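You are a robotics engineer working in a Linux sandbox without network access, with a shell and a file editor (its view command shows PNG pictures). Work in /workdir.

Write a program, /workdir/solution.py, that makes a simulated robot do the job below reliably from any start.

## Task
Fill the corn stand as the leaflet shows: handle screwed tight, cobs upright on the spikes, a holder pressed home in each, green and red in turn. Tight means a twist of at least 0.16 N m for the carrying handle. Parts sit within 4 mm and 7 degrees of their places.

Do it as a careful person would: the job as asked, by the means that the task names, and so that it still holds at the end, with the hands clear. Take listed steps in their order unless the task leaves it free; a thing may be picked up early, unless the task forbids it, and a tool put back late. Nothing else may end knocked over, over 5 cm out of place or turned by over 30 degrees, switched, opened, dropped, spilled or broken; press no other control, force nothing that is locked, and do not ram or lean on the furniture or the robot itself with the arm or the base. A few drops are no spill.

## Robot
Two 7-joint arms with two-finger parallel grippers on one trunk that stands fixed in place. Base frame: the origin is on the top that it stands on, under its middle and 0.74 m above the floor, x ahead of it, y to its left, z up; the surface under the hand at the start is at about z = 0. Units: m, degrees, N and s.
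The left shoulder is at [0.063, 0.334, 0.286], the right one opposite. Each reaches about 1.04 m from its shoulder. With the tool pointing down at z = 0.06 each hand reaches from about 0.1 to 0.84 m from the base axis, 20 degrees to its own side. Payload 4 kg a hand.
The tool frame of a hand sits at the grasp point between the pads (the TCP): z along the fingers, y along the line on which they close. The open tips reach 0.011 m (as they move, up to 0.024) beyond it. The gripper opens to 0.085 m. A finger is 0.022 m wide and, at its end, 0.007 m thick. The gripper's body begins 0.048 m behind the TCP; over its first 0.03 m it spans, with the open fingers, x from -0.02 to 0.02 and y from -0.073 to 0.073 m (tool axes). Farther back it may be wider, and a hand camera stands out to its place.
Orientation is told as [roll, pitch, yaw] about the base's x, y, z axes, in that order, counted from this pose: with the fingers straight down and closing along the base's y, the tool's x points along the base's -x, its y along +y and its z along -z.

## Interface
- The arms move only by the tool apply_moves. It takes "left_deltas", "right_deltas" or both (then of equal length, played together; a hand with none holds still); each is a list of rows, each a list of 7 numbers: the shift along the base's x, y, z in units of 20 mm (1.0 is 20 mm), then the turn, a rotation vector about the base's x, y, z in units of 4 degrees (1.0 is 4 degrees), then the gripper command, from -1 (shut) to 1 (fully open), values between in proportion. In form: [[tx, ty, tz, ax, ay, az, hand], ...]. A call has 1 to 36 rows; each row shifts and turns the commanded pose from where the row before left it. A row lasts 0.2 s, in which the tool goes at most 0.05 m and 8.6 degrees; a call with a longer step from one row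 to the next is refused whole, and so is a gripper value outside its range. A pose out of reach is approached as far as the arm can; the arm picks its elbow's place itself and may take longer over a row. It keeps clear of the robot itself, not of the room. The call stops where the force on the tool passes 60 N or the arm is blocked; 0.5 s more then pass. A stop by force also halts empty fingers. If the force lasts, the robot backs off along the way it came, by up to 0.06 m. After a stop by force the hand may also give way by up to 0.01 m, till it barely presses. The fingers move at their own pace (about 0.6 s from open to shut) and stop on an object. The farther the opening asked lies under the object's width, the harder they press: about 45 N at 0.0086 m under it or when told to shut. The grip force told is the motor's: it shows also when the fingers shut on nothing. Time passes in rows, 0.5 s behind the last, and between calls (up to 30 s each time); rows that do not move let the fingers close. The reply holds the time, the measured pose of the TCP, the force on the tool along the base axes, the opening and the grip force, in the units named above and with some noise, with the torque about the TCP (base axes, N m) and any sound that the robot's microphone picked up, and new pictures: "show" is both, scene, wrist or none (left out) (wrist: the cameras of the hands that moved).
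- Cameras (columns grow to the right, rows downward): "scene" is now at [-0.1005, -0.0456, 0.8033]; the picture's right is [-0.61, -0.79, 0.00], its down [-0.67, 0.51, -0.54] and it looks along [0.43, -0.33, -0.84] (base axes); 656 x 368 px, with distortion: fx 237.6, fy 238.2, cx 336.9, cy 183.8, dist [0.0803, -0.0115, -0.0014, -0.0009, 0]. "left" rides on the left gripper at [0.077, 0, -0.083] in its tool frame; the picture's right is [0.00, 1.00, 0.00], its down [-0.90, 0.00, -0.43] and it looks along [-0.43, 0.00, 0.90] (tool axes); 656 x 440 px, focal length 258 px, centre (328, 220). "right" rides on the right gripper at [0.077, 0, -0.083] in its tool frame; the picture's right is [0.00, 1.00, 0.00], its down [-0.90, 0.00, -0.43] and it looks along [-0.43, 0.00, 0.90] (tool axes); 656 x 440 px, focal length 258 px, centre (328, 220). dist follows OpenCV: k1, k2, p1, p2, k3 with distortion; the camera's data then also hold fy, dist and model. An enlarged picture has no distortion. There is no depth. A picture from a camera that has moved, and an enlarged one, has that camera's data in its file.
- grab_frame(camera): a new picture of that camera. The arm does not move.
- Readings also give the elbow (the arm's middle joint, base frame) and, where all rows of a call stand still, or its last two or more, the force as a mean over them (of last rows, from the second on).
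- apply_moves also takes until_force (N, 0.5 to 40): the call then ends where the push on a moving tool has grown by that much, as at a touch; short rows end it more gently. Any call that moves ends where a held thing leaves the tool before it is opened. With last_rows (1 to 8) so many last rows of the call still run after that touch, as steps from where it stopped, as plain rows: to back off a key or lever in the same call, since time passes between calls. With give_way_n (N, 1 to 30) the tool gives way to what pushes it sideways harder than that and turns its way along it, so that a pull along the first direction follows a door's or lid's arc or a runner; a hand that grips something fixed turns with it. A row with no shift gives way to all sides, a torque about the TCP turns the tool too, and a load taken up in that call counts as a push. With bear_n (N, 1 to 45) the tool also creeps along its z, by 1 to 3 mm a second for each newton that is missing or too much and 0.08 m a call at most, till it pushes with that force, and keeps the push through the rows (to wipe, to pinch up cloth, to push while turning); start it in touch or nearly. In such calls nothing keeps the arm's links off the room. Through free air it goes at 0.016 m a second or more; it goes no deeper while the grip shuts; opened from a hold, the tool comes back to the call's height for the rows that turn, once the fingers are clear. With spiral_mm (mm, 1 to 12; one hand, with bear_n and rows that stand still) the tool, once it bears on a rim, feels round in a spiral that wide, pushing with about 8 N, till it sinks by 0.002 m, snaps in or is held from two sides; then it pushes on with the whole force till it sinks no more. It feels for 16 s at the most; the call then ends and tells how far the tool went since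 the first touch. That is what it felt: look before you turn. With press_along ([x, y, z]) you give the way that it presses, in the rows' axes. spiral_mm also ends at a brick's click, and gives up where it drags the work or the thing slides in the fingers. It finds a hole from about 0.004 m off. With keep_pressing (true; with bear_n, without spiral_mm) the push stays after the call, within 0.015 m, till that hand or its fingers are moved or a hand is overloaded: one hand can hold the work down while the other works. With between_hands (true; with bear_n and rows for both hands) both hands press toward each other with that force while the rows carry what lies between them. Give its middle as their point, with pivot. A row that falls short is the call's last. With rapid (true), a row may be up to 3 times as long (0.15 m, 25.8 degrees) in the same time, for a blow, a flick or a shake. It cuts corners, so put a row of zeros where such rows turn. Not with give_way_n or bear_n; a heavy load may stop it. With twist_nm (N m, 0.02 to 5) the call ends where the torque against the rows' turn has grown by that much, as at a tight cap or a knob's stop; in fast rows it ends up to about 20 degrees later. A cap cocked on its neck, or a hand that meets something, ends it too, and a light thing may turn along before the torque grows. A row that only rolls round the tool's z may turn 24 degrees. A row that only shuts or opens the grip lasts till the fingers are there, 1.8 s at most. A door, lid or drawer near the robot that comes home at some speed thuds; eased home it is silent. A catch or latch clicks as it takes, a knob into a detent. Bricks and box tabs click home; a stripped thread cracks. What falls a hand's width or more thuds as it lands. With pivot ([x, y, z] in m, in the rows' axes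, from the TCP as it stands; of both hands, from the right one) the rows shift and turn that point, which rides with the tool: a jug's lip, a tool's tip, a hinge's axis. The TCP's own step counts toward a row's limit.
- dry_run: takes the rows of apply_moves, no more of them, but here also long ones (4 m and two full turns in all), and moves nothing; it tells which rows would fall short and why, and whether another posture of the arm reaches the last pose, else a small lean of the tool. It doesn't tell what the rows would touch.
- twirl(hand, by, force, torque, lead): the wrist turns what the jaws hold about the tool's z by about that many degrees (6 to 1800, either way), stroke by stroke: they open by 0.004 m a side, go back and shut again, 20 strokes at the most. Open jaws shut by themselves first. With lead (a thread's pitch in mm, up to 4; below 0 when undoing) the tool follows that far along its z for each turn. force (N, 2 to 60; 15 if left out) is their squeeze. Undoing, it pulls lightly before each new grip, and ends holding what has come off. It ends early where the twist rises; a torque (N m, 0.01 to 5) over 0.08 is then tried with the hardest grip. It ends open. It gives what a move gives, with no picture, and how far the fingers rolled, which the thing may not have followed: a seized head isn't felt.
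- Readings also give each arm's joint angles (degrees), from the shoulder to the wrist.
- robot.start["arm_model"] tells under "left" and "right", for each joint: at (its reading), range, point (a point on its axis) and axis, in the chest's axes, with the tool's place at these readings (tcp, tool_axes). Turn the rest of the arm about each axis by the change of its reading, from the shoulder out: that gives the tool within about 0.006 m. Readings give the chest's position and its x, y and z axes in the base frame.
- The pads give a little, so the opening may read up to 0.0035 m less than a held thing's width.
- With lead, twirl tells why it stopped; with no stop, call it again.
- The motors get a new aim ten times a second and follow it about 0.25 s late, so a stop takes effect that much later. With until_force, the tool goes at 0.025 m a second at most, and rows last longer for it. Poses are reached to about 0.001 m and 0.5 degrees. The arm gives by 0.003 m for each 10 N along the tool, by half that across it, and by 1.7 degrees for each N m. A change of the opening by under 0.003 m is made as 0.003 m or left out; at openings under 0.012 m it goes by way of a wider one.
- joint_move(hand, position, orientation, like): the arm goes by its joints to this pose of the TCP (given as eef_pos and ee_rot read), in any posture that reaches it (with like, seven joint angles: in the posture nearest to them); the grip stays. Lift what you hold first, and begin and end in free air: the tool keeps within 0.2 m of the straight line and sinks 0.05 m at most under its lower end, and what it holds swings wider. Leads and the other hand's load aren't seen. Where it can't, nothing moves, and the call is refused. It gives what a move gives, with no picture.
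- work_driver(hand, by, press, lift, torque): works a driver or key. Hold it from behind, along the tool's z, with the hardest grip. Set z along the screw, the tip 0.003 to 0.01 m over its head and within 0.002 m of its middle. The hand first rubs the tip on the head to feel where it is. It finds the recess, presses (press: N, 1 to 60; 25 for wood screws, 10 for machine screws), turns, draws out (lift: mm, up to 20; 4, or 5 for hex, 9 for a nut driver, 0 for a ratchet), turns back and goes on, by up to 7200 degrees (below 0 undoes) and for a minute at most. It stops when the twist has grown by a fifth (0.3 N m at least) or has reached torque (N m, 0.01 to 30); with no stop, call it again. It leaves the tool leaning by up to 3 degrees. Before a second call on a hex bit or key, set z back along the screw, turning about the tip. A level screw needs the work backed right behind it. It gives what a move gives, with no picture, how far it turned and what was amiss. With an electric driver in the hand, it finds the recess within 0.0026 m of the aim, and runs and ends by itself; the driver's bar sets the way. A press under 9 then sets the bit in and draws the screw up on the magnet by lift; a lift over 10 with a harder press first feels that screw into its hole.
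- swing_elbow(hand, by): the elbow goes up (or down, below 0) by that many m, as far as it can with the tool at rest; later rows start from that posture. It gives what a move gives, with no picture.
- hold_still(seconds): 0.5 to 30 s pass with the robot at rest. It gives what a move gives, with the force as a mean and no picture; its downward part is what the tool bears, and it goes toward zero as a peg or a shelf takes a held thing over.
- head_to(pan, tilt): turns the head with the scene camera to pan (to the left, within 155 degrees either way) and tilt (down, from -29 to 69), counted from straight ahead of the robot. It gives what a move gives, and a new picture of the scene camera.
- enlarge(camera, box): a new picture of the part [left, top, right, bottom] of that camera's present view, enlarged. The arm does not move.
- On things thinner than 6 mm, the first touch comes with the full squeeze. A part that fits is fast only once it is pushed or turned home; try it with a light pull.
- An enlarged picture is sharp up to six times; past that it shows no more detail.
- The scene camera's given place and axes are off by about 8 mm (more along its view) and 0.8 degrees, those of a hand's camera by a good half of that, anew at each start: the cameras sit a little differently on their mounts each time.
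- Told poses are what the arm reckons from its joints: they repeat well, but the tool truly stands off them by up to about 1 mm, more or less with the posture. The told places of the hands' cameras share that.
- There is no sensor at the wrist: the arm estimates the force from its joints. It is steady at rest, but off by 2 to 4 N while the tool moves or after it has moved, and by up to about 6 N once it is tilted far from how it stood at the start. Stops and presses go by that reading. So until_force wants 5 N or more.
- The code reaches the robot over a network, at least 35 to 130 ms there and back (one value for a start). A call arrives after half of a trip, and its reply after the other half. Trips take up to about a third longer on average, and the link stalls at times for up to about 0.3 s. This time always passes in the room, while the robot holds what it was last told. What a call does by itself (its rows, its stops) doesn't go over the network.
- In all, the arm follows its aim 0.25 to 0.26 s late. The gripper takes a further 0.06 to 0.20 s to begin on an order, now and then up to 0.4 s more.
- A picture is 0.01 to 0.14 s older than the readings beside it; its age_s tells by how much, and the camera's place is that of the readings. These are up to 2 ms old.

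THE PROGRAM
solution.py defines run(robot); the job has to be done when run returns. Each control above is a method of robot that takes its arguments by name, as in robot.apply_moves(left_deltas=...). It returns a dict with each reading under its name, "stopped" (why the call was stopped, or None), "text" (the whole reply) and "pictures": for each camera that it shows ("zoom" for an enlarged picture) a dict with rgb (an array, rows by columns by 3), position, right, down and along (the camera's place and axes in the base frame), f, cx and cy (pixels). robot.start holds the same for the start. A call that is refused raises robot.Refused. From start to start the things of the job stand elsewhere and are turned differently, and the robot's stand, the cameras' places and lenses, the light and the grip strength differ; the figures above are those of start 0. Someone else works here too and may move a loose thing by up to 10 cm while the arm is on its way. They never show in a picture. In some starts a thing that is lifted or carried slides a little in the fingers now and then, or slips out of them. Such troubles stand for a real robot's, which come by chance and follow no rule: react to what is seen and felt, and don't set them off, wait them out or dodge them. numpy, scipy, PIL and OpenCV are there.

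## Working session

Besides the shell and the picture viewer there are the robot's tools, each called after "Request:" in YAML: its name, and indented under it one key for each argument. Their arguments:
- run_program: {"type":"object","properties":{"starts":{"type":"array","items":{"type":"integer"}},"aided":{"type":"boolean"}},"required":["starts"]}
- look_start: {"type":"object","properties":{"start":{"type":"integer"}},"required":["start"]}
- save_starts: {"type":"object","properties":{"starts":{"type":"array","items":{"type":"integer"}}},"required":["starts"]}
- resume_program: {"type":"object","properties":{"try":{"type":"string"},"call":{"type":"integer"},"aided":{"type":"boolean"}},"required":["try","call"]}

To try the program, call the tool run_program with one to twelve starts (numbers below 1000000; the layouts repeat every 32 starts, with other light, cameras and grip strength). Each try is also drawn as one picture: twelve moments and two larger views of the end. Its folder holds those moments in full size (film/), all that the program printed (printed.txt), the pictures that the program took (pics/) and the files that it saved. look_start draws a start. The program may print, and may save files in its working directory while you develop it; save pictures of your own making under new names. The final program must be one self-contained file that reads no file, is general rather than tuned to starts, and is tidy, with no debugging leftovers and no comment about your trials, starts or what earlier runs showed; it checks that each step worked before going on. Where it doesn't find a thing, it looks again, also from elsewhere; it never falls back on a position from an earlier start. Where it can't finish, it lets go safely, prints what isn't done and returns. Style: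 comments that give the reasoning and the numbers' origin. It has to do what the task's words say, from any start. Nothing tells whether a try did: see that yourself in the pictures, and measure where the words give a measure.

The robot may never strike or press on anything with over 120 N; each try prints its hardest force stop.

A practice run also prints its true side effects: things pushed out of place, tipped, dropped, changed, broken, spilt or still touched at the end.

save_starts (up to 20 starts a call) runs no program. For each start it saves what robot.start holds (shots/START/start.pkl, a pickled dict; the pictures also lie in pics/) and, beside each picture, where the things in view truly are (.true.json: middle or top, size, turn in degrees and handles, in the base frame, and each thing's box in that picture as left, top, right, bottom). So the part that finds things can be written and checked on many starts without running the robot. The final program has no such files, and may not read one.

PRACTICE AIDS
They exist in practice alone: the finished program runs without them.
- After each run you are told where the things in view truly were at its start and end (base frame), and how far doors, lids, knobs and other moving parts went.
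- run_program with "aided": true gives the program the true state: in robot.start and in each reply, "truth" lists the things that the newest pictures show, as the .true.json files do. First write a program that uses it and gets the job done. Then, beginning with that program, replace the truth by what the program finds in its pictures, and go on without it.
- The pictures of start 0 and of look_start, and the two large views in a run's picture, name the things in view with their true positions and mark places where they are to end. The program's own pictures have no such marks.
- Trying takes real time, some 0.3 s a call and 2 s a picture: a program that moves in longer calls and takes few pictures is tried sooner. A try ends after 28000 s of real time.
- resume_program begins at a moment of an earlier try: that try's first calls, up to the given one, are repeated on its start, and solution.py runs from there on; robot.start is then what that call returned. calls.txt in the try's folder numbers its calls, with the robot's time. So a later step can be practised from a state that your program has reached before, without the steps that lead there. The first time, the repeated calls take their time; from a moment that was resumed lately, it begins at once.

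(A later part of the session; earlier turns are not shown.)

```bash
cd /workdir && cat src/b_arm.py
```

```text
# ---------------------------------------------------------------------------------------------
# The hand and the arm
# ---------------------------------------------------------------------------------------------
FULLY_OPEN = 0.085
PAD_HALF = 0.011
CAMERA_AT = np.array([0.077, 0.0, -0.083])      # nominal, in the tool frame


def tip_reach(opening):
    """How far the tips reach past the TCP: they ride on 57.5 mm links, 11 mm when fully open."""
    return np.sqrt(0.0575 ** 2 - (opening / 2 - 0.0055) ** 2) - 0.033


def hand_solids(opening):
    """The hand as convex solids in the tool frame, measured in side views of the other hand.

    Each solid lies between two rectangles, given as (x from, x to, y from, y to, z).
    """
    gap, tip = opening / 2, tip_reach(opening)

    def box(x0, x1, y0, y1, z0, z1):
        return (x0, x1, y0, y1, z0), (x0, x1, y0, y1, z1)

    finger = [
        box(-PAD_HALF, PAD_HALF, gap, gap + 0.007, tip, tip - 0.038),
        box(-PAD_HALF, PAD_HALF, gap + 0.002, gap + 0.0135, tip - 0.005, tip - 0.040),
        box(-0.0145, 0.0145, gap + 0.001, gap + 0.032, tip - 0.040, tip - 0.058),
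        ((-0.02, 0.02, gap + 0.001, gap + 0.015, tip - 0.044), (-0.02, 0.02, 0.006, 0.02, -0.08)),
        ((-0.016, 0.016, gap + 0.015, gap + 0.034, tip - 0.044),
         (-0.018, 0.018, 0.048, 0.066 + gap / 6, -0.065)),
        box(-0.018, 0.018, 0.040, 0.066 + gap / 6, -0.065, -0.092),
    ]
    mirrored = [tuple((x0, x1, -y1, -y0, z) for x0, x1, y0, y1, z in solid) for solid in finger]
    return finger + mirrored + [
        ((-0.02, 0.02, -0.022, 0.022, -0.047), (-0.02, 0.02, -0.048, 0.048, -0.080)),  # palm
        box(-0.056, -0.030, -0.020, 0.020, -0.077, -0.117),     # box on the back of the hand
        box(0.062, 0.099, -0.015, 0.015, -0.079, -0.116),       # camera
        box(0.035, 0.081, -0.047, 0.047, -0.137, -0.161),       # ledge over the camera
    ]


def solid_points(solid, spacing):
    """Points on the surface of one of the hand's solids."""
    near, far = np.array(solid)
    sizes = near[1] - near[0], near[3] - near[2], near[4] - far[4]
    steps = [np.linspace(0, 1, int(np.ceil(size / spacing)) + 1) for size in sizes]
    grid = np.array(list(itertools.product(*steps)))
    u, v, w = grid[((grid == 0) | (grid == 1)).any(axis=1)].T
    x0, x1, y0, y1, z = (near + w[:, None] * (far - near)).T
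    return np.stack([x0 + u * (x1 - x0), y0 + v * (y1 - y0), z], axis=1)


@lru_cache(maxsize=None)
def hand_points(opening_mm):
    """The hand's surface. No part fits between the points, nor, at the fingertips, a rim."""
    solids = [solid_points(solid, 0.0045 if solid[0][1] == PAD_HALF else 0.012)
              for solid in hand_solids(opening_mm / 1000)]
    barrel = [(0.039, -back) for back in np.arange(0.095, 0.25, 0.02)]
    return np.vstack(solids + [rings(barrel, np.zeros(3), UP, 16).reshape(-1, 3)])


def swept(opening, width):
    """Points that the ends of the pads pass as they shut from an opening on a width."""
    x, side, gap, back = np.meshgrid(np.linspace(-PAD_HALF, PAD_HALF, 6), (-1, 1),
                                     np.linspace(width, opening, 6), (0.0, 0.005, 0.01))
    return np.stack([x, side * gap / 2, tip_reach(gap) - back], axis=-1).reshape(-1, 3)


class Kinematics:
    """The right arm with its elbow straight up: a turret, two links and a ball wrist.

    The joints' sideways offsets cancel to about 1 mm, which is ample for choosing postures.
    """

    def __init__(self, start):
        model = start["arm_model"]["right"]
        points, axes = np.array(model["point"]), np.array(model["axis"])
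        self.shoulder = at_height(points[0], points[1][2]) + start["chest position"]
        self.upper = abs((points[3] - points[1]) @ axes[2])
        self.fore = abs((points[5] - points[3]) @ axes[4])
        self.hand = abs((model["tcp"] - points[5]) @ axes[6])
        # Keep off the stops: the arm's own choice of elbow differs by a few degrees.
        margin = np.array([10.0, 5.0, 0.0, 3.0, 10.0, 5.0, 4.0])
        self.low, self.high = np.transpose(model["range"]) + [margin, -margin]
        self.low[3] = 20.0      # a straighter elbow follows a line badly

    def forward(self, q):
        """The tool's pose, the elbow and the wrist at these joint angles."""
        upper = turn(UP, q[0]) @ turn(EY, q[1])
        fore = upper @ turn(UP, -q[2]) @ turn(EY, q[3])
        tool = fore @ turn(UP, -q[4]) @ turn(EY, q[5]) @ turn(UP, 180.0 - q[6])
        elbow = self.shoulder + self.upper * upper[:, 2]
        wrist = elbow + self.fore * fore[:, 2]
        return make_pose(tool, wrist + self.hand * tool[:, 2]), elbow, wrist

    def track(self, start, goal):
        """Points that the TCP passes while the joints turn evenly from one posture to another."""
        return np.array([self.forward(q)[0][:3, 3] for q in np.linspace(start, goal, 9)])

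    def reaching(self, point, link):
        """The first four joint angles that put the end of a link from the elbow at a point.

        The link is told in the forearm's axes. A point out of reach gives a straight arm.
        """
        way, length = point - self.shoulder, norm(link[::2])
        out = np.sqrt(max(norm(way[:2]) ** 2 - link[1] ** 2, 0.0))
        cos = (out ** 2 + way[2] ** 2 - self.upper ** 2 - length ** 2) / (2 * self.upper * length)
        bend = np.arccos(np.clip(cos, -1.0, 1.0))
        inner = np.arctan2(length * np.sin(bend), self.upper + length * np.cos(bend))
        return np.degrees([np.arctan2(way[1], way[0]) - np.arctan2(link[1], out),
                           np.arctan2(out, way[2]) - inner, 0.0, bend - np.arctan2(*link[::2])])

    def placing(self, point, q):
        """The posture that has the TCP at a point, and the wrist's joints as they are in q."""
        link = self.fore * UP + self.hand * turn(UP, -q[4]) @ turn(EY, q[5]) @ UP
        return np.append(self.reaching(point, link), q[4:])

    def glide(self, start, goal):
        """Postures between two others, so close that the TCP keeps within 1 cm of a line."""
        first, *_, last = self.track(start, goal)
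        count = int(max(np.abs(goal - start).max() / 30, norm(last - first) / 0.1)) + 2
        return list(map(self.placing, np.linspace(first, last, count),
                        np.linspace(start, goal, count)))[1:-1]

    def postures(self, pose):
        """The joint angles that reach a pose: at most two, with the wrist bent either way."""
        pan, lift, _, bend = self.reaching(pose[:3, 3] - self.hand * pose[:3, 2], self.fore * UP)
        rest = (turn(UP, pan) @ turn(EY, lift + bend)).T @ pose[:3, :3]
        roll, pitch = -bearing(rest[:, 2]), angle_between(rest[:, 2], UP)
        spin = bearing(rest[2])
        both = wrap(np.array([[pan, lift, 0.0, bend, roll, pitch, spin],
                              [pan, lift, 0.0, bend, roll + 180, -pitch, spin + 180]]))
        return [q for q in both if self.spare(q) >= 0]

    def spare(self, q):
        """By how many degrees the nearest joint keeps off its limit."""
        return np.minimum(q - self.low, self.high - q).min()

    @staticmethod
    def freedom(q):
        """Degrees from the postures in which the arm can't turn the tool every way, and may jerk.

        A straight wrist loses one turn. Swinging the elbow makes up for it, unless the upper arm
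        stands straight up or the forearm is rolled by a right angle.
        """
        return np.hypot(q[..., 5], q[..., 1] * np.cos(np.radians(q[..., 4])))

    def continued(self, q, pose):
        """The posture in which a short straight move from q to the pose ends, or None."""
        for other in self.postures(pose):
            if np.abs(other - q).max() < 50:
                return other
        return None


class Arm:
    """Motion commands for one hand. It keeps the commanded pose, since rows add to that."""

    def __init__(self, robot, side):
        self.robot, self.side = robot, side
        self.reading = robot.start
        self.aim = self.pose
        self.jaws = self.opening
        self.snapped = False    # whether a push fit was heard to go home

    @property
    def pose(self):
        angles = Rotation.from_euler("xyz", self.reading[self.side + "_ee_rot"], degrees=True)
        return make_pose(angles.as_matrix() @ TOOL_DOWN, self.reading[self.side + "_eef_pos"])

    @property
    def joints(self):
        return np.array(self.reading[self.side + "_joint angles"])

    @property
    def opening(self):
        return self.reading[self.side + "_opening"]

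    @property
    def force(self):
        return np.array(self.reading[self.side + "_ft_force"])

    def rows(self, shift, spin, count, **options):
        """Play equal rows that make up a shift and a turn; gives why they stopped, if they did."""
        grip = np.clip(2 * self.jaws / FULLY_OPEN - 1, -1, 1)
        row = [float(v) for v in (*(shift / count / 0.02), *(spin / count / 4), grip)]
        self.reading = self.robot.apply_moves(**{self.side + "_deltas": [row] * count}, **options)
        self.snapped |= "snap" in self.reading["text"]
        return self.reading["stopped"]

    def line(self, goal, step=0.03, **options):
        """Go straight to a pose, by step a row; gives why the arm stopped short, if it did."""
        shift, spin = difference(self.aim, goal)
        count = int(np.clip(np.ceil(max(norm(shift) / step, norm(spin) / 8.0)), 1, 36))
        stopped = self.rows(shift, spin, count, **options)
        if not stopped:
            self.aim = goal
        elif "row's line" in stopped:
            way = unit(shift)
            self.aim = shifted(goal, way * (difference(goal, self.pose)[0] @ way))
        else:
            self.aim = self.pose
        return stopped

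    def grip(self, opening):
        self.jaws = opening
        self.rows(STILL, STILL, 1)

    def swing(self, goal, posture):
        """Go to a pose by the joints; gives why the arm stopped short, if it did."""
        # A hair's turn keeps a level tool off the pole of the roll, pitch, yaw angles.
        angles = Rotation.from_matrix(goal[:3, :3] @ turn(EY, 1e-3) @ TOOL_DOWN)
        self.reading = self.robot.joint_move(
            hand=self.side, position=goal[:3, 3].tolist(),
            orientation=angles.as_euler("xyz", degrees=True).tolist(), like=posture.tolist())
        self.aim = self.pose if self.reading["stopped"] else goal
        return self.reading["stopped"]
```

```bash
cd /workdir && cat src/e_plan.py
```

```text
# ---------------------------------------------------------------------------------------------
# Planning
# ---------------------------------------------------------------------------------------------
RISE = 0.09         # the hand comes and goes straight from this high: a cob then clears the others
SKIM = 0.001        # the least height of a fingertip over the floor; poses are good to 1 mm
ROLL = 0.014        # how far a part can roll under a fingertip that has to keep off a wall
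END_TO_END = 0.75   # sine of the skew beyond which jaws hold a part's ends instead of turning it
WIDTH = {"handle": 0.0314, "cob": 0.042, "green": 0.0156, "red": 0.0156}

# A pose in which the hand works, with its opening, how much it is disliked, the width that it is to
# shut on, if any, and the joint angles at RISE over it.
Stop = namedtuple("Stop", "pose opening cost width posture", defaults=[None, None])
DETOUR = 2.0        # putting a part down on the way costs as much as a gap of 4 mm round the hand
BARRED = 30.0       # more than any usable stop costs
HANGING = np.array([0.0, 8.0, 0.0, 92.0, 0.0, 80.0, 0.0])       # the tool down, 0.34 m up
TUCKED = (-14.0, 0.0, 132.0)    # the wrist high and close in, with room to bend over the other way


def cost_of(stop):
    return stop.cost if stop else np.inf


def barred(margin):
    """The cost that rules out a stop whose margin is used up; its slope leads a search back."""
    return BARRED - 1000 * margin if margin < 0 else 0.0


def pinch(rotation, point, width, inset, edge=0.0):
    """The pose that has a point between the pads, inset behind the tips and edge along its x."""
    return make_pose(rotation, point - rotation @ [edge, 0.0, tip_reach(width) - inset])


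def over_floor(pose, floor, width, opening):
    """The pose, raised till the fingertips clear the floor all the way from open to shut."""
    corners = np.array([(x, side * (gap / 2 + 0.007), tip_reach(gap)) for x in (-PAD_HALF, PAD_HALF)
                        for side in (-1, 1) for gap in (width, opening)])
    return shifted(pose, max(floor + SKIM - transform(pose, corners)[:, 2].min(), 0.0) * UP)


def lying_grasp(part, rotation, opening):
    """The pose that takes a lying part across its body."""
    width = WIDTH[part.kind]
    if part.kind in COLOURS:
        # A corner of the pads goes 7 mm past the axis, and their edge stays 7 mm from the foot:
        # pads that caught the wider flange would let the holder swivel.
        along = rotation[:, 2] @ part.axis
        down = unit(rotation[:, 2] - along * part.axis)
        square = rotation[:, 2] @ down
        corner = 0.007 + (2 * PAD_HALF * square if along < 0 else 0.0137 * along / square)
        pose = pinch(rotation, part.foot + corner * part.axis + 0.007 * down, width, 0.0,
                     np.sign(rotation[:, 0] @ down) * PAD_HALF)
    else:
        height = 0.05 if part.kind == "cob" else BELLY["handle"]
        pose = pinch(rotation, part.foot + height * part.axis, width, 0.012)
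    return over_floor(pose, part.lowest, width, opening)


def seating_grasps(part):
    """The grasps from which a part can be set down upright."""
    width = WIDTH[part.kind]
    opening = width + 0.016
    if not part.upright:
        # What the hand does not lean here, it must lean at the seat; a third here suits both.
        return [Stop(lying_grasp(part, leaning(bearing(part.axis), -lean), opening), opening,
                     abs(lean - 33) / 12, width) for lean in range(10, 51, 5)]
    # The pads cover the part's top end. Only a hand straight over the handle can screw it in.
    height, inset, leans = {
        "handle": (BELLY["handle"], 0.019, [0]),
        "cob": (0.053, 0.015, [0, 20, -20, 35, 50, 65]),
    }.get(part.kind, (0.023, 0.011, [0, 20, 40]))
    point = part.foot + height * part.axis
    # One that is propped up aslant is best taken so that it leans along the pads.
    return [Stop(pinch(leaning(side, lean), point, width, inset), opening,
                 abs(lean - 5) / 20 + 10 * abs(heading(side + 90) @ part.axis), width)
            for lean in leans for side in range(0, 360, 15)]


def shifting_grasp(part, skew, lean, roll=0.0, along=0.0, edge=0.0, inset=0.012):
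    """A grasp that is only good for laying a lying part down elsewhere.

    The hand is turned by skew from closing across it. The pads take it at its belly or toward an
    end of its body (along, -1 to 1); turned nearly along it, they take it end to end.
    """
    side = bearing(part.axis) + skew
    rotation = turn(heading(side), roll) @ leaning(side, lean)
    radii, heights = np.transpose(part.shape)
    length, askew = norm(part.top - part.nose), abs(part.axis @ rotation[:, 1])
    if askew > END_TO_END:
        touched, width = np.array([part.nose, part.top]), min(length, FULLY_OPEN)
    else:
        height = np.interp(along, (-1, 0, 1), (0.008, BELLY[part.kind], heights[-1] - 0.008))
        touched = np.array([part.foot + height * part.axis])
        width = 2 * np.interp(height, heights, radii)
    centre = touched.mean(axis=0)
    # The jaws have to clear as much of the part as they come down beside.
    points = np.vstack([*part.surface(), part.points()]) - centre
    across = points[np.abs(points @ heading(side)) < 0.025] @ rotation[:, 1]
    opening = np.ptp(across) + 0.007
    if opening > FULLY_OPEN:
        return None
    centre += rotation[:, 1] * (across.max() + across.min()) / 2
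    pose = over_floor(pinch(rotation, centre, width, inset, edge), part.lowest, width, opening)
    # How far inside their outline the pads touch it. A cob's broad ends are hard to miss.
    x, _, z = transform(np.linalg.inv(pose), touched).T
    bite = min(PAD_HALF - np.abs(x).max(), tip_reach(width) - z.max())
    bite += 0.008 * (part.kind == "cob" and askew > END_TO_END)
    # Shutting jaws swing the ends of a part that lies askew to them.
    cost = (abs(lean) / 30 + abs(roll) / 8 + abs(along) + 50 * length * askew
            + 4 * ramp(bite, 0.007, 0.002) ** 2)
    return Stop(pose, opening, cost + barred(bite - 0.002), width)


def rolled(touch):
    """Where the hand ends when it has rolled a part: like its top, it goes twice as far."""
    return shifted(touch, 2 * ROLL * heading(bearing(touch[:3, 0])))


def setting(held, foot, side):
    """The pose that has the held part upright at a place, with the camera toward a bearing."""
    rotation = leaning(side, np.degrees(np.arctan2(held.axis[0], -held.axis[2])))
    return make_pose(rotation, foot - rotation @ held.foot)


class Planner:
    """Chooses grasps, postures and ways that the arm reaches and that keep off the room."""

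    def __init__(self, kinematics, room):
        self.kinematics, self.room = kinematics, room
        self.failures = 0       # of the step in hand; they make the choice stray from the best
        self.knacks = []        # what searches for a grasp have found; tried before a new search

    def clearance(self, obstacles, q, opening, held=None):
        """The least gap between the obstacles and the hand, what it holds and the forearm."""
        pose, elbow, wrist = self.kinematics.forward(q)
        spine = np.linspace(pose[:3, 3], wrist, 8)
        gap = prism_distance(obstacles, np.linspace(wrist, elbow, 6)).min() - 0.07
        local = hand_points(round(opening * 1000))
        if held:
            local = np.vstack([local, held.points()])
            spine = np.vstack([spine, transform(pose, held.nose)])
        points = transform(pose, local)
        near = obstacles[prism_distance(obstacles, spine).min(axis=1) < 0.14]
        gaps = prism_distance(near, points).min(axis=0, initial=0.04)
        # The fingertips may skim the table. The rest needs a berth that grows with its distance
        # from them, as errors of angle do.
        distance = norm(local - 0.02 * UP)
        gaps = np.minimum(gaps, points[:, 2] + 0.01) - 0.04 * np.maximum(distance - 0.03, 0)
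        return min(gap, gaps.min())

    def priced(self, stop, obstacles, rise=RISE):
        """The stop in each posture that reaches it from above, dearer if it is tight or cramped."""
        for q in self.kinematics.postures(stop.pose):
            above = self.kinematics.continued(q, shifted(stop.pose, rise * UP))
            # With the wrist nearly straight, the tool can't follow a line.
            if above is None or min(abs(q[5]), abs(above[5])) < 10 or q[5] * above[5] < 0:
                continue
            gap = min(self.clearance(obstacles, at, stop.opening) for at in (q, above))
            if stop.width:      # the pads mustn't take a rim or a spike along with the part
                sweep = transform(stop.pose, swept(stop.opening, stop.width))
                gap = min(gap, prism_distance(obstacles, sweep).min())
            spare = min(self.kinematics.spare(q), self.kinematics.spare(above))
            cost = stop.cost + 6 * ramp(gap, 0.010, 0.0) ** 2 + ramp(spare, 10, 0)
            yield stop._replace(cost=cost + barred(gap - 0.0005), posture=above)

    def usable(self, stop, obstacles, rise=RISE):
        return [way for way in self.priced(stop, obstacles, rise) if way.cost < BARRED]

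    def best(self, stops, joints):
        """The cheapest stop, counting the way to it, or None."""
        def price(stop):
            # To bend the wrist over the other way, the arm has to swing out high and wide.
            return (stop.cost + np.abs(stop.posture - joints).max() / 120
                    + DETOUR * (stop.posture[5] < 0)
                    + max(self.failures - 1, 0) * chance.random())

        chance = np.random.default_rng(self.failures)
        return min(stops, key=price, default=None)

    def choose(self, stops, obstacles, joints, rise=RISE):
        """The best of these stops that is usable, or None."""
        ways = []
        for stop in sorted(stops, key=cost_of):
            if stop.cost < min(map(cost_of, ways), default=np.inf) + 2:
                ways += self.usable(stop, obstacles, rise)
        return self.best(ways, joints)

    def set_down(self, held, foot, joints, obstacles):
        """How to set a held part upright at a place and let go of it, or None."""
        stops = [Stop(setting(held, foot, side), WIDTH[held.kind] + 0.010, 0.0)
                 for side in range(0, 360, 10)]
        return self.choose(stops, obstacles, joints)

    def take(self, part, foot, joints):
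        """How to take a part so that it can be set upright at a place, or None."""
        obstacles = self.room.obstacles(part)
        endings, options = {}, []
        for grasp in seating_grasps(part):
            for stop in self.usable(grasp, obstacles):
                held = part.moved(np.linalg.inv(stop.pose))
                lean = round(held.axis[0], 2)
                if lean not in endings:
                    endings[lean] = self.set_down(held, foot, joints, obstacles)
                if endings[lean]:
                    # A standing part is alike from all sides, so the hand can turn while empty.
                    turning = ramp(np.abs(endings[lean].posture - stop.posture).max(), 90, 330)
                    cost = stop.cost + endings[lean].cost + 3 * turning * part.upright
                    options.append(stop._replace(cost=cost))
        return self.best(options, joints)

    def difficulty(self, seat, filled=None):
        """What it costs to fill a seat among the filled ones, with a part that lies quite free."""
        part = resting(seat[0], np.zeros(3), 0.0, 0.0 if seat[0] in COLOURS else None)
        obstacles, least = self.room.obstacles(None, filled), np.inf
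        for cost, pose in sorted({g.cost: g.pose for g in seating_grasps(part)}.items()):
            if cost < least:
                stop = self.set_down(part.moved(np.linalg.inv(pose)), self.room.seated(seat).foot,
                                     HANGING, obstacles)
                least = min(least, cost + cost_of(stop))
        return least

    def order(self, seats):
        """The order in which to fill seats: last is the one that its neighbours hinder least."""
        rest, order = list(seats), []
        while rest:
            order.insert(0, min(rest, key=lambda seat: self.difficulty(
                seat, [other for other in rest if other != seat] + self.room.filled)))
            rest.remove(order[0])
        return order

    def awkwardness(self, part, filled=None):
        """The cost of the best grasp from which a part could be seated."""
        obstacles = self.room.obstacles(part, filled)
        return cost_of(self.choose(seating_grasps(part), obstacles, HANGING))

    def shifting(self, part, joints, filled=None, thorough=True):
        """How to take a part in any way at all, or None. A holder can't be stood elsewhere."""
        def price(values):
            grasp = shifting_grasp(part, *values)
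            return min(map(cost_of, self.priced(grasp, obstacles) if grasp else []), default=999)

        def best_of(choices):
            grasps = [shifting_grasp(part, *values) for values in choices]
            return self.choose(filter(None, grasps), obstacles, joints)

        obstacles = self.room.obstacles(part, filled)
        if part.upright:
            return self.choose(seating_grasps(part) * (part.kind not in COLOURS), obstacles, joints)
        plain = itertools.product((0, 180), range(-45, 46, 15))
        stop = best_of([*plain, *self.knacks[-4:]])
        # Wedged against something, it leaves the hand only a few narrow ways. Seek them out.
        for skew in (0, 180, 90, 270):
            if thorough and cost_of(stop) > 4:
                bounds = [(skew - 50, skew + 50), (-60, 60), (-20, 20), (-1, 1), (-0.012, 0.012),
                          (0.0, 0.016)]
                self.knacks.append(differential_evolution(price, bounds, popsize=5, maxiter=20,
                                                          polish=False, seed=self.failures).x)
                stop = min(stop, best_of(self.knacks[-1:]), key=cost_of)
        return stop

    def rolling(self, part, joints):
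        """How to put the shut fingertips on a lying part's widest ring and draw them off; or None.

        The hand's back clears a wall at a lean of 25 degrees; leaning much more, the tips skid.
        """
        obstacles, stops = self.room.obstacles(part), []
        ring = part.foot if part.kind in COLOURS else part.belly
        for side, skew, lean in itertools.product((90, -90), range(-15, 16, 5), (0, 15, 25, 28)):
            rotation = leaning(bearing(part.axis) + side + skew, -lean)
            touch = pinch(rotation, ring - part.radius * rotation[:, 2], 0.0, 0.0, ROLL - PAD_HALF)
            if not part.upright and self.usable(Stop(rolled(touch), 0.0, 0.0), obstacles):
                stops.append(Stop(touch, 0.0, 2 * lean / 5 + abs(skew) / 10))
        return self.choose(stops, obstacles, joints)

    def hems_in(self, seat, part):
        """Whether filling a seat would make it hard to get at a lying part that is free now."""
        def effort(filled):
            direct = self.awkwardness(part, filled)
            if direct < DETOUR:
                return direct
            plain = self.shifting(part, HANGING, filled, thorough=False)
            return min(direct, DETOUR + cost_of(plain))

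        if part.upright or norm(part.middle - self.room.seated(seat).foot) > 0.2:
            return False
        later = effort(self.room.filled + [seat])
        return (later > 2 * DETOUR and later >= effort(self.room.filled) + 0.5
                and bool(self.shifting(part, HANGING)))

    def lay_down(self, part, grasp, joints):
        """Where to lay a part, as it lay in this grasp, so that it is easy to seat; or None."""
        obstacles, options = self.room.obstacles(), []
        below = at_height(part.middle, part.lowest)
        for spot, yaw in itertools.product(self.room.free_spots()[:12], range(0, 360, 30)):
            motion = turn_about(below, turn(UP, yaw), spot - below)
            stops = self.usable(grasp._replace(pose=motion @ grasp.pose, cost=0.0), obstacles)
            later = self.awkwardness(part.moved(motion), ALL_SEATS) if stops else np.inf
            options += [stop._replace(cost=stop.cost + 2 * later) for stop in stops if later < 3]
        return self.best(options, joints)

    def viewpoint(self, point, joints, held, sides=range(0, 360, 30), slant=0.0, distance=0.36):
        """Where to look down on a point, so that it shows well above the fingers, or None."""
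        stops = []
        for side, extra in itertools.product(sides, (0, 10, -10, 20, -20, 30)):
            rotation = leaning(side, slant + extra + 10)
            eye = point - distance * leaning(side, slant + extra)[:, 2]
            stops.append(Stop(make_pose(rotation, eye - rotation @ CAMERA_AT), FULLY_OPEN,
                              abs(extra) / 10))
        obstacles = self.room.obstacles()
        ways = [way for stop in stops for way in self.usable(stop, obstacles, 0.0)
                if self.clearance(obstacles, way.posture, FULLY_OPEN, held) > 0.015]
        return self.best(ways, joints)

    def route(self, start, goal, opening, held):
        """Postures that lead from one to the other clear of the room: direct, or by higher ones."""
        def raised(q, height):
            pose = self.kinematics.forward(q)[0]
            above = self.kinematics.continued(q, shifted(pose, height * UP))
            return [] if above is None else [above]

        def high(q):
            tucked = np.array([q[0], *TUCKED, *q[4:]])
            return [[top] for top in (*np.linspace(q, tucked, 5)[1:], (q[0], *HANGING[1:6], q[6]))]

        @lru_cache(maxsize=None)
        def effort(a, b):
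            seconds = 0.5 + np.abs(np.subtract(b, a)).max() / 20
            if held:
                # A part that slips rolls about as far as it has fallen, so it is carried low.
                track = self.kinematics.track(a, b)
                seconds += 20 * norm(np.diff(track, axis=0)).sum()
                seconds *= track[:, 2].mean() / 0.15
            return seconds + 20 * ramp(self.kinematics.freedom(np.linspace(a, b, 90)).min(), 7, 2)

        @lru_cache(maxsize=None)
        def clear(a, b, berth):
            path = np.linspace(a, b, int(np.abs(np.subtract(b, a)).max() / 3) + 2)
            return all(self.clearance(obstacles, q, opening, held) > berth for q in path)

        obstacles = self.room.obstacles()
        ends = min(self.clearance(obstacles, q, opening, held) for q in (start, goal))
        leaving, arriving = ([[], raised(q, 0.07), raised(q, 0.15)]
                             + [raised(q, 0.07) + top for top in high(q)] for q in (start, goal))
        middle = (start + goal) / 2
        unrolled = middle * [1, 1, 1, 1, 0, 0, 1]       # the safest place to straighten the wrist
        between = [[], *high(middle), [unrolled], *high(unrolled)]
        vias = [a + b + c[::-1] for a, b, c in itertools.product(leaving, between, arriving)]
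        vias += self.straight_ways(start, goal) if held else []
        ways = [list(map(tuple, (start, *via, goal))) for via in vias]
        ways.sort(key=lambda way: sum(map(effort, way, way[1:])))
        for berth, way in itertools.product(np.minimum((0.02, 0.004), ends - 0.003), ways):
            steps = list(zip(way, way[1:]))
            if all(clear(a, b, berth) for a, b in steps):
                return [q for a, b in steps for q in self.legs(np.array(a), np.array(b))]
        raise Trouble("no clear way for the arm")

    def straight_ways(self, start, goal):
        """Ways on which the TCP goes straight to a place, where the wrist turns, and on from it."""
        glide, (first, *_, last) = self.kinematics.glide, self.kinematics.track(start, goal)
        ways = [glide(start, goal)]
        for share, rise, early in itertools.product((0, 0.3, 0.6), (0, 0.05, 0.1), (True, False)):
            place = at_height(first + share * (last - first), first[2] + rise)
            before, after = (self.kinematics.placing(place, q) for q in (start, goal))
            way = glide(start, after) if early else [*glide(start, before), before,
                                                     *glide(before, after)]
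            ways.append([*way, after, *glide(after, goal)])
        return [way for way in ways if all(self.kinematics.spare(q) >= 0 for q in way)]

    def legs(self, start, goal):
        """Halve a move by the joints till it neither bulges nor sags more than the robot allows."""
        track = self.kinematics.track(start, goal)
        bulge = norm(track - np.linspace(track[0], track[-1], len(track))).max()
        if bulge < 0.12 and track[:, 2].min() > track[[0, -1], 2].min() - 0.025:
            return [goal]
        return self.legs(start, (start + goal) / 2) + self.legs((start + goal) / 2, goal)
```

```bash
cd /workdir && cat src/d_room.py
```

```text
# ---------------------------------------------------------------------------------------------
# What stands where
# ---------------------------------------------------------------------------------------------
# The least match by which a thing counts as seen: about half of what the real one gives.
LEAST_MATCH = {"handle": 0.42, "cob": 0.38, "green": 0.45, "red": 0.45,
               "stand": 0.15, "tray": 0.35, "block": 0.5}
FAINT, SURE = 0.3, 0.65     # from afar, a part that matches between these needs a closer look
TOP_MARK = {"handle": BELLY["handle"], "cob": COB_HEIGHT}       # heights of the knob and the core
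IN_SEAT = 0.25      # at a seat, a part matches by 0.4 even in glare, and an empty seat by 0.1


def blur(image, width):
    return cv2.GaussianBlur(image, (0, 0), width / CELL)


def peaks(image, least):
    """The ground points at which an image of the ground has a peak, the highest first."""
    found = (image == cv2.dilate(image, np.ones((11, 11)))) & (image > least)
    return GROUND[found][np.argsort(-image[found])]


def seen(thing):
    return thing.match > LEAST_MATCH[thing.kind]


class Room:
    """The map. A seat on the stand is named (kind of part, number of the spike)."""

    def __init__(self, shoulder):
        # The robot's own columns, with the berth that the arm gives them: two arms and the head.
        self.columns = [prism(shoulder, 0.34, 0.06), prism(shoulder * [1, -1, 1], 0.8, 0.1),
                        prism((-0.08, 0.0), 0.9, 0.08)]
        self.shoulder = shoulder
        self.scenery = list(self.columns)
        self.bare = None        # how far round each point of the ground there is nothing but wood
        self.far_end = None     # the x of the leaflet's foot, beyond which the view is poor
        self.slabs = {}
        self.loose = []
        self.filled = []

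    @property
    def stand(self):
        return self.slabs["stand"]

    def seated(self, seat):
        """The part as it is to end in a seat."""
        kind, spike = seat
        if kind == "handle":
            return Part(kind, at_height(self.stand.middle, HUB_TOP), UP)
        foot = transform(self.stand.pose, SPIKE_RING * heading(45.0 * spike))
        return Part(kind, at_height(foot, PLATE_TOP + (kind != "cob") * COB_HEIGHT), UP)

    def waiting_handle(self):
        return Part("handle", transform(self.slabs["block"].pose, BLOCK_PEG), UP)

    def locate(self, view, pixel, height):
        """The point that a pixel shows if it is so high over the floor there, and that floor."""
        floors = [slab.prisms()[0] for slab in self.slabs.values()]
        floors += [self.seated(seat).prism() for seat in self.filled
                   if seat[0] == "cob" and height < BELLY["red"]]   # a holder may lie on a cob
        floor = max([piece.height for piece in floors
                     if footprint_distance(piece, view.on_level(pixel, piece.height + height)) < 0],
                    default=0.0)
        return view.on_level(pixel, floor + height), floor

    def furniture(self):
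        return [piece for slab in self.slabs.values() for piece in slab.prisms()]

    def obstacles(self, part=None, filled=None):
        """All but this part as prisms, with these seats filled (or those that are by now)."""
        prisms = self.furniture()
        if "stand" in self.slabs:
            prisms += [prism(self.seated(("cob", k)).foot, SPIKE_TOP, 0.005) for k in range(8)]
            prisms += [self.seated(seat).prism() for seat in filled or self.filled]
        prisms += [other.prism() for other in self.loose if other is not part]
        return np.array(self.scenery + prisms)

    def showing(self, views, point):
        """The views in which neither the hand nor the scenery hides a point."""
        def shows(view):
            if np.isnan(sample(view.colour, view.project(point)[None, None])).any():
                return False
            return prism_distance(self.scenery, np.linspace(point, view.eye, 60)).min() > -0.012
        return [view for view in views if shows(view)]

    def map_scenery(self, views):
        """Find the walls ahead and on the right, where the wood ends, and the leaflets."""
        self.bare = CELL * ndimage.distance_transform_edt(mosaic(views, "timber", GROUND) > 0.2)
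        x, y, _ = GROUND[(self.bare > 0.04) & (GROUND[..., 0] > 0.15)].T
        ahead, right = x[y < 0].max(initial=0) + 0.03, y.min(initial=0) - 0.03
        # The leaflet's foot is a long edge across the top, with the paper on its far side.
        form = FORMS["leaflet"]
        width, height = 2 * form.half[1], form.height + 0.02
        strip = cv2.blur(mosaic(views, "leaflet", GROUND), (round(width / CELL), 15))
        guesses = [Slab("leaflet", make_pose(np.eye(3), foot))
                   for foot in peaks(np.roll(strip, -8, axis=0) - np.roll(strip, 8, axis=0), 0.1)
                   if 0.3 < foot[0] < ahead - 0.1 and right + width / 2 < foot[1] < -width / 2]
        leaflet = best_fit(views, needed(guesses[:10], "leaflet"), 0.06)
        self.far_end = leaflet.middle[0]
        # Another job's leaflet stands in line with it, where the wood to its left ends.
        left = y[np.abs(x - leaflet.middle[0] - 0.08) < CELL].max(initial=right) + 0.03
        self.scenery = [
            *self.columns,
            prism((ahead + 1, 0.0), 2.0, half=(1.0, 3.0)),
            prism((0.0, right - 1), 2.0, half=(3.0, 1.0)),
            # The sheet is mapped thick, so that no line of sight seems to pass through it.
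            prism(transform(leaflet.pose, 0.025 * EX), height, 0.005, (0.025, width / 2),
                  bearing(leaflet.pose[:3, 0]), form.slant),
            prism((self.far_end + 0.2, left + 1), height, 0.0, (0.2, 1.0), 0.0, form.slant)]

    def place_slab(self, views, kind):
        """Search all the top that the arm works on for the stand or the tray."""
        look = mosaic(views, kind, GROUND + FORMS[kind].height * UP)
        patches = (blur(look, 0.05) - 0.7 * blur(look, 0.12)) * (norm(GROUND - self.shoulder) < 0.8)
        spots = [spot for spot in peaks(patches, 0.02) if self.showing(views, spot)][:3]
        rotations = [turn(UP, yaw) for yaw in range(0, 180, 30)]
        if kind == "stand":     # its round rim tells no turn
            rotations = [self.stand.pose[:3, :3] if kind in self.slabs else np.eye(3)]
        fits = [best_fit(self.showing(views, spot),
                         [Slab(kind, make_pose(rotation, spot)) for rotation in rotations], 0.04)
                for spot in spots]
        self.slabs[kind] = max(needed(list(filter(seen, fits)), kind), key=lambda slab: slab.match)

    def place_block(self, views):
        """Find the block by the pattern of its holes; its outline tells which way round it is."""
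        guesses = [guess for view in views for guess in hole_patterns(view)
                   if self.showing([view], guess.middle)]
        fits = [fit(self.showing(views, guess.middle), guess, 0.006, finest=0.001)
                for guess in guesses]
        scores = {block: block.match + guess.match for block, guess in zip(fits, guesses)
                  if seen(block)}
        block = max(needed(scores, "block"), key=scores.get)
        steps = np.arange(-0.006, 0.006, 0.0005)
        poses = [block.pose @ make_pose(turn(UP, yaw), (x, y, 0.0))
                 for yaw, x, y in itertools.product(np.arange(-2, 2.1, 0.5), steps, steps)]
        darkness = mosaic(self.showing(views, block.middle) or views, "dark",
                          np.array([transform(pose, BLOCK_HOLES) for pose in poses]))
        self.slabs["block"] = replace(block, pose=poses[np.argmax(darkness.sum(axis=1))])

    def map_furniture(self, views):
        self.map_scenery(views)
        self.place_slab(views, "stand")
        self.place_slab(views, "tray")
        self.place_block(views)

    def add(self, part):
        """Map a loose part. Walls are mapped on the near side, but can't be nearer than it is."""
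        self.loose.append(part)
        gaps = prism_distance(self.scenery, part.surface()).min(axis=1)
        self.scenery = [piece._replace(radius=piece.radius + min(gap, 0.0))
                        for piece, gap in zip(self.scenery, gaps)]

    def neighbours(self, parts):
        """The other loose parts that are within a hand's half width of these."""
        return [other for other in self.loose if other not in parts
                and any(norm(other.belly - part.belly) < 0.08 for part in parts)]

    def free_spots(self, part=None):
        """Bare places for a part, the roomiest at a handy reach first."""
        spots = GROUND[::8, ::8].reshape(-1, 3)
        space = np.minimum(footprint_distance(self.obstacles(part), spots).min(axis=0),
                           self.bare[::8, ::8].ravel())
        # The floor behind the arms and a board beyond the tray are of wood too.
        space[(spots[:, 0] < self.shoulder[0] + 0.03) | (spots[:, 0] > self.far_end)] = 0
        space[spots[:, 1] > max(slab.middle[1] for slab in self.slabs.values()) + 0.1] = 0
        reach = norm((spots - self.shoulder)[:, :2])
        order = np.argsort(ramp(space, 0.1, 0.0) + 2 * np.abs(reach - 0.42))
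        return [spots[k] for k in order if space[k] > 0.04]

    def topmost(self):
        """For each spike, the kind of thing that tops it."""
        return {**dict.fromkeys(range(8), "spike"),
                **{spike: kind for kind, spike in self.filled if kind != "handle"}}

    def align_stand(self, view, stand):
        """Turn the stand till its spikes, or what tops them, agree with a view."""
        angles = np.arange(0.0, 360.0, 0.25)
        ring = transform(stand.pose, SPIKE_RING * heading(angles))[None]

        def trace(kind):
            if kind == "spike":
                band = ring + unit(ring - stand.middle) * np.arange(-4, 5)[:, None, None] * 0.0005
                return np.tanh(3 * glint(view, band + SPIKE_TOP * UP).max(axis=0))
            part = resting(kind, stand.middle, self.seated((kind, 0)).foot[2])
            return contrast(view, part, np.pad(ring[0] - stand.middle, ((0, 0), (0, 3))), 0.002)

        kinds = self.topmost()
        traces = {kind: trace(kind) for kind in set(kinds.values())}
        score = sum(np.roll(traces[kinds[spike]], -spike * len(angles) // 8) for spike in kinds)
        # Of turns that look alike, the smallest keeps the spikes' numbers.
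        best = np.argmax(score - np.abs(wrap(angles)) / 45)
        return replace(stand, pose=stand.pose @ make_pose(turn(UP, angles[best]), np.zeros(3)))

    def landmarks(self, view):
        """Where the spikes, or what tops them, are mapped and where they show: (count, 2, 3)."""
        pairs = []
        for spike, kind in self.topmost().items():
            if kind == "spike":
                tip = at_height(self.seated(("cob", spike)).foot, SPIKE_TOP)
                pairs += [(tip, point) for point in spike_tip(view, tip)]
            else:
                part = self.seated((kind, spike))
                found = fit([view], part, 0.006)
                pairs += [(part.foot, found.foot)] * int(found.match > IN_SEAT)
        return np.reshape(pairs, (-1, 2, 3))

    def measure_stand(self, view):
        """Map the stand by a view from above: roughly by its rim, then by its landmarks.

        Gives whether most of these then agree.
        """
        before = self.stand
        self.slabs["stand"] = self.align_stand(view, fit([view], before, 0.012))
        mapped, shown = np.moveaxis(self.landmarks(view), 1, 0)

        def motion(x):
            return turn_about(self.stand.middle, turn(UP, x[2]), [x[0], x[1], 0.0])

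        if len(mapped) >= 5:
            x = least_squares(lambda x: (transform(motion(x), mapped) - shown).ravel() / 0.0005,
                              np.zeros(3), loss="soft_l1", x_scale="jac").x
            if np.sum(norm(transform(motion(x), mapped) - shown) < 0.002) >= 5:
                self.slabs["stand"] = self.stand.moved(motion(x))
                return True
        self.slabs["stand"] = before
        return False

    def shows_filled(self, view, seat, within):
        """Whether a view from above shows a seat's part so near to its place."""
        wanted = self.seated(seat)
        found = fit([view], wanted, 0.006)
        return found.match > IN_SEAT and norm(found.foot - wanted.foot) < within

    def is_stuck(self, part):
        """Whether a holder stands beside the block's holes, so with its pin in the wood."""
        holes = transform(self.slabs["block"].pose, BLOCK_HOLES)
        return (part.kind in COLOURS and part.upright and self.slabs["block"].covers(part.foot)
                and norm((holes - part.foot)[:, :2]).min() > 0.003)     # the holes' radius

    def admits(self, views, part, others=()):
        """Whether a part can be real: of its own colour, and neither print nor another's edge."""
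        if part.kind == "handle" and mosaic(views, "knob", part.belly[None, None]) < 0.2:
            return False
        return (prism_distance(self.scenery, part.points()).min() > -0.015
                and all(norm(part.middle - other.middle) > 1.4 * part.radius for other in others))

    def find(self, views, kind):
        """All that may be a part of a kind and isn't on the map, the best match first."""
        if kind != "handle":
            return self.follow_hints(views, kind, [True] * (kind == "cob") + [False])
        waiting = self.waiting_handle()
        handle = fit(self.showing(views, waiting.foot) or views, waiting, 0.004)
        if seen(handle):
            return [handle]
        guesses = [guess for guess in ranked(lying_handles(views, self.scenery))
                   if prism_distance(self.furniture(), guess.points()).min() > -0.005]
        lying = [best_fit(self.showing(views, guess.middle) or views, [guess], 0.012)
                 for guess in guesses[:6]]
        return ranked(ranked(part for part in lying if self.admits(views, part))[:2]
                      + self.follow_hints(views, kind, [True]))

    def follow_hints(self, views, kind, passes):
        """Fit parts where they may show; each pass goes by their tops (true) or their bellies."""
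        known, found = [*map(self.seated, self.filled), *self.loose], []
        for by_top, view in itertools.product(passes, views):
            for pixel in hints(view, kind, by_top):
                taken = [part.surface() for part in known + found if part.kind == kind]
                if sample(np.float32(view.mask(taken, 3)), pixel[None, None]).item() != 0:
                    continue
                guesses = self.guesses(view, pixel, kind, by_top)
                showing = self.showing(views, guesses[0].belly)
                if view in showing:
                    part = best_fit(showing, guesses, 0.012)
                    if part.match > FAINT and self.admits(showing, part, known + found):
                        found.append(part)
        return ranked(found)

    def guesses(self, view, pixel, kind, by_top=False):
        """The ways in which a part may rest where a pixel shows its belly, or its top."""
        standing = resting(kind, *self.locate(view, pixel, (TOP_MARK if by_top else BELLY)[kind]))
        if by_top:
            return [standing]
        place = self.locate(view, pixel, standing.radius)
        lying = [resting(kind, *place, way) for way in range(0, 360, 30)]
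        if kind in COLOURS and not self.slabs["block"].covers(standing.foot):
            return lying        # a holder stands only with its pin in the block
        return lying + [standing]


def hints(view, kind, by_top):
    """The pixels that may show the belly of a part, or the knob or core of one that stands."""
    def look(name, width):
        return blur(np.nan_to_num(sample(view.looks[name], pixels)), width)

    radius = SHAPES[kind][0][0]
    rise = (TOP_MARK[kind] if by_top else radius) * UP
    pixels = view.project(GROUND + rise)
    if kind == "handle":
        spots = peaks(look("pale", 0.03) - look("pale", 0.009), 0.12)
    elif by_top:
        spots = peaks((look("pale", 0.006) - look("pale", 0.011)) * look("cob", 0.01) ** 2, 0.01)
    else:
        spots = peaks(look(kind, 0.7 * radius), 0.3)
    return view.project(spots + rise)


def lying_handles(views, scenery):
    """For each way of lying, the handle where the views best show a shaft that ends in a knob."""
    @lru_cache(maxsize=None)
    def layer(look, level):
        points = GROUND + level * CELL * UP
        free = prism_distance(scenery, points).min(axis=0).reshape(GROUND.shape[:2]) > 0
        return blur(mosaic(views, look, points) * free, 0.006 if look == "knob" else 0.002)

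    def shown(look, point):
        x, y, z = np.round(point / CELL).astype(int)
        return np.roll(layer(look, z), (-x, -y), axis=(0, 1))

    floors = np.arange(0.0, 0.035, 0.008)       # an end that juts over an edge rises above it
    for under_foot, under_knob, way in itertools.product(floors, floors[:4], range(0, 360, 5)):
        part = resting("handle", np.zeros(3), under_foot, way)
        part = replace(part, axis=unit(part.belly + (under_knob - under_foot) * UP - part.foot))
        shaft = [shown("shaft", part.foot + up * part.axis) for up in np.linspace(0.02, 0.1, 6)]
        score = (shown("knob", part.belly) * np.prod(shaft, axis=0) ** 0.5).ravel()
        place = GROUND.reshape(-1, 3)[score.argmax()]
        yield Part("handle", part.foot + place, part.axis, score.max())


def hole_patterns(view):
    """The block where a view shows its holes best, once for each way round."""
    def best(yaw):
        cells = np.round(BLOCK_HOLES @ turn(UP, yaw).T / CELL).astype(int)
        score = sum(np.roll(specks, -cell[:2], axis=(0, 1)) for cell in cells).ravel()
        pose = make_pose(turn(UP, yaw), GROUND.reshape(-1, 3)[score.argmax()])
        return Slab("block", pose, score.max())

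    pixels = view.project(GROUND + FORMS["block"].height * UP)
    dark = np.nan_to_num(sample(view.looks["dark"], pixels))
    specks = np.clip(dark - cv2.medianBlur(dark, 5), -0.2, 0.2)
    # Print has darker specks than the holes are, but no calm wood round them.
    specks = np.minimum(blur(specks, 0.002), 0.08) - blur(np.abs(specks), 0.012)
    block = ranked(map(best, range(0, 360, 2)))[0]
    centre = transform(block.pose, BLOCK_HOLES.mean(axis=0))
    return [block, block.moved(turn_about(centre, turn(UP, 180), np.zeros(3)))]


def glint(view, points):
    """How much each point of a grid shines out of its surroundings, as a spike's flat tip does."""
    size = 0.0008 * view.scale(points.mean(axis=(0, 1)))
    near, wide = (cv2.GaussianBlur(view.colour[..., 1], (0, 0), k * size) for k in (0.8, 2.0))
    return np.nan_to_num(sample(np.log(near / wide), view.project(points)))


def spike_tip(view, near):
    """A list of the spike's tip that shows within 5 mm of a point, empty if none does."""
    points = near + np.moveaxis(np.mgrid[-50:51, -50:51, 0:1], 0, -1)[:, :, 0] * 0.0001
    shine = glint(view, points)
    if shine.max() < 0.1:
        return []
    weights = np.maximum(shine - 0.7 * shine.max(), 0)
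    return [np.average(points.reshape(-1, 3), axis=0, weights=weights.ravel())]


def calibrate(views, stand):
    """Find the camera's mount, with the stand's place, from where several views show the spikes.

    Gives the mount, the stand and the typical miss that is left (m).
    """
    tips = SPIKE_RING * heading(np.arange(8) * 45.0) + SPIKE_TOP * UP
    hub = FORMS["stand"].height * UP
    sightings = []
    for view in views:
        # The rim takes up most of a view's error, which leaves each tip close to its place.
        local = fit([view], stand, 0.03, shifts=(EX, EY, UP))
        found = [(transform(local.pose, hub), hub)] * int(seen(local))
        for tip in tips if view.scale(stand.middle) > 1000 else ():
            found += [(point, tip) for point in spike_tip(view, transform(local.pose, tip))]
        sightings += [(view.told, unit(point - view.eye) @ view.pose[:3, :3], target)
                      for point, target in found]
    if len(sightings) < 24:
        raise Trouble("the spikes don't show")
    told, rays, targets = map(np.array, zip(*sightings))

    def unpack(x):
        return (make_pose(cv2.Rodrigues(x[3:6])[0], x[:3]),
                stand.pose @ make_pose(turn(UP, x[8]), [x[6], x[7], 0.0]))

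    def misses(x):
        mount, pose = unpack(x)
        eyes = told @ mount
        return np.cross(transform(pose, targets) - eyes[:, :3, 3],
                        np.einsum("nij,nj->ni", eyes[:, :3, :3], rays))

    # A sighting is good to 0.4 pixels; the mount is said to be off by some 5 mm (more along the
    # view) and half a degree.
    error = 0.0015 * norm(told[:, :3, 3] - stand.middle)[:, None]
    spread = np.array([0.005, 0.005, 0.01, 0.008, 0.008, 0.008])
    x = least_squares(lambda x: np.append(misses(x) / error, x[:6] / spread), np.zeros(9),
                      loss="soft_l1", x_scale="jac").x
    mount, pose = unpack(x)
    return mount, replace(stand, pose=pose), np.median(norm(misses(x)))
```

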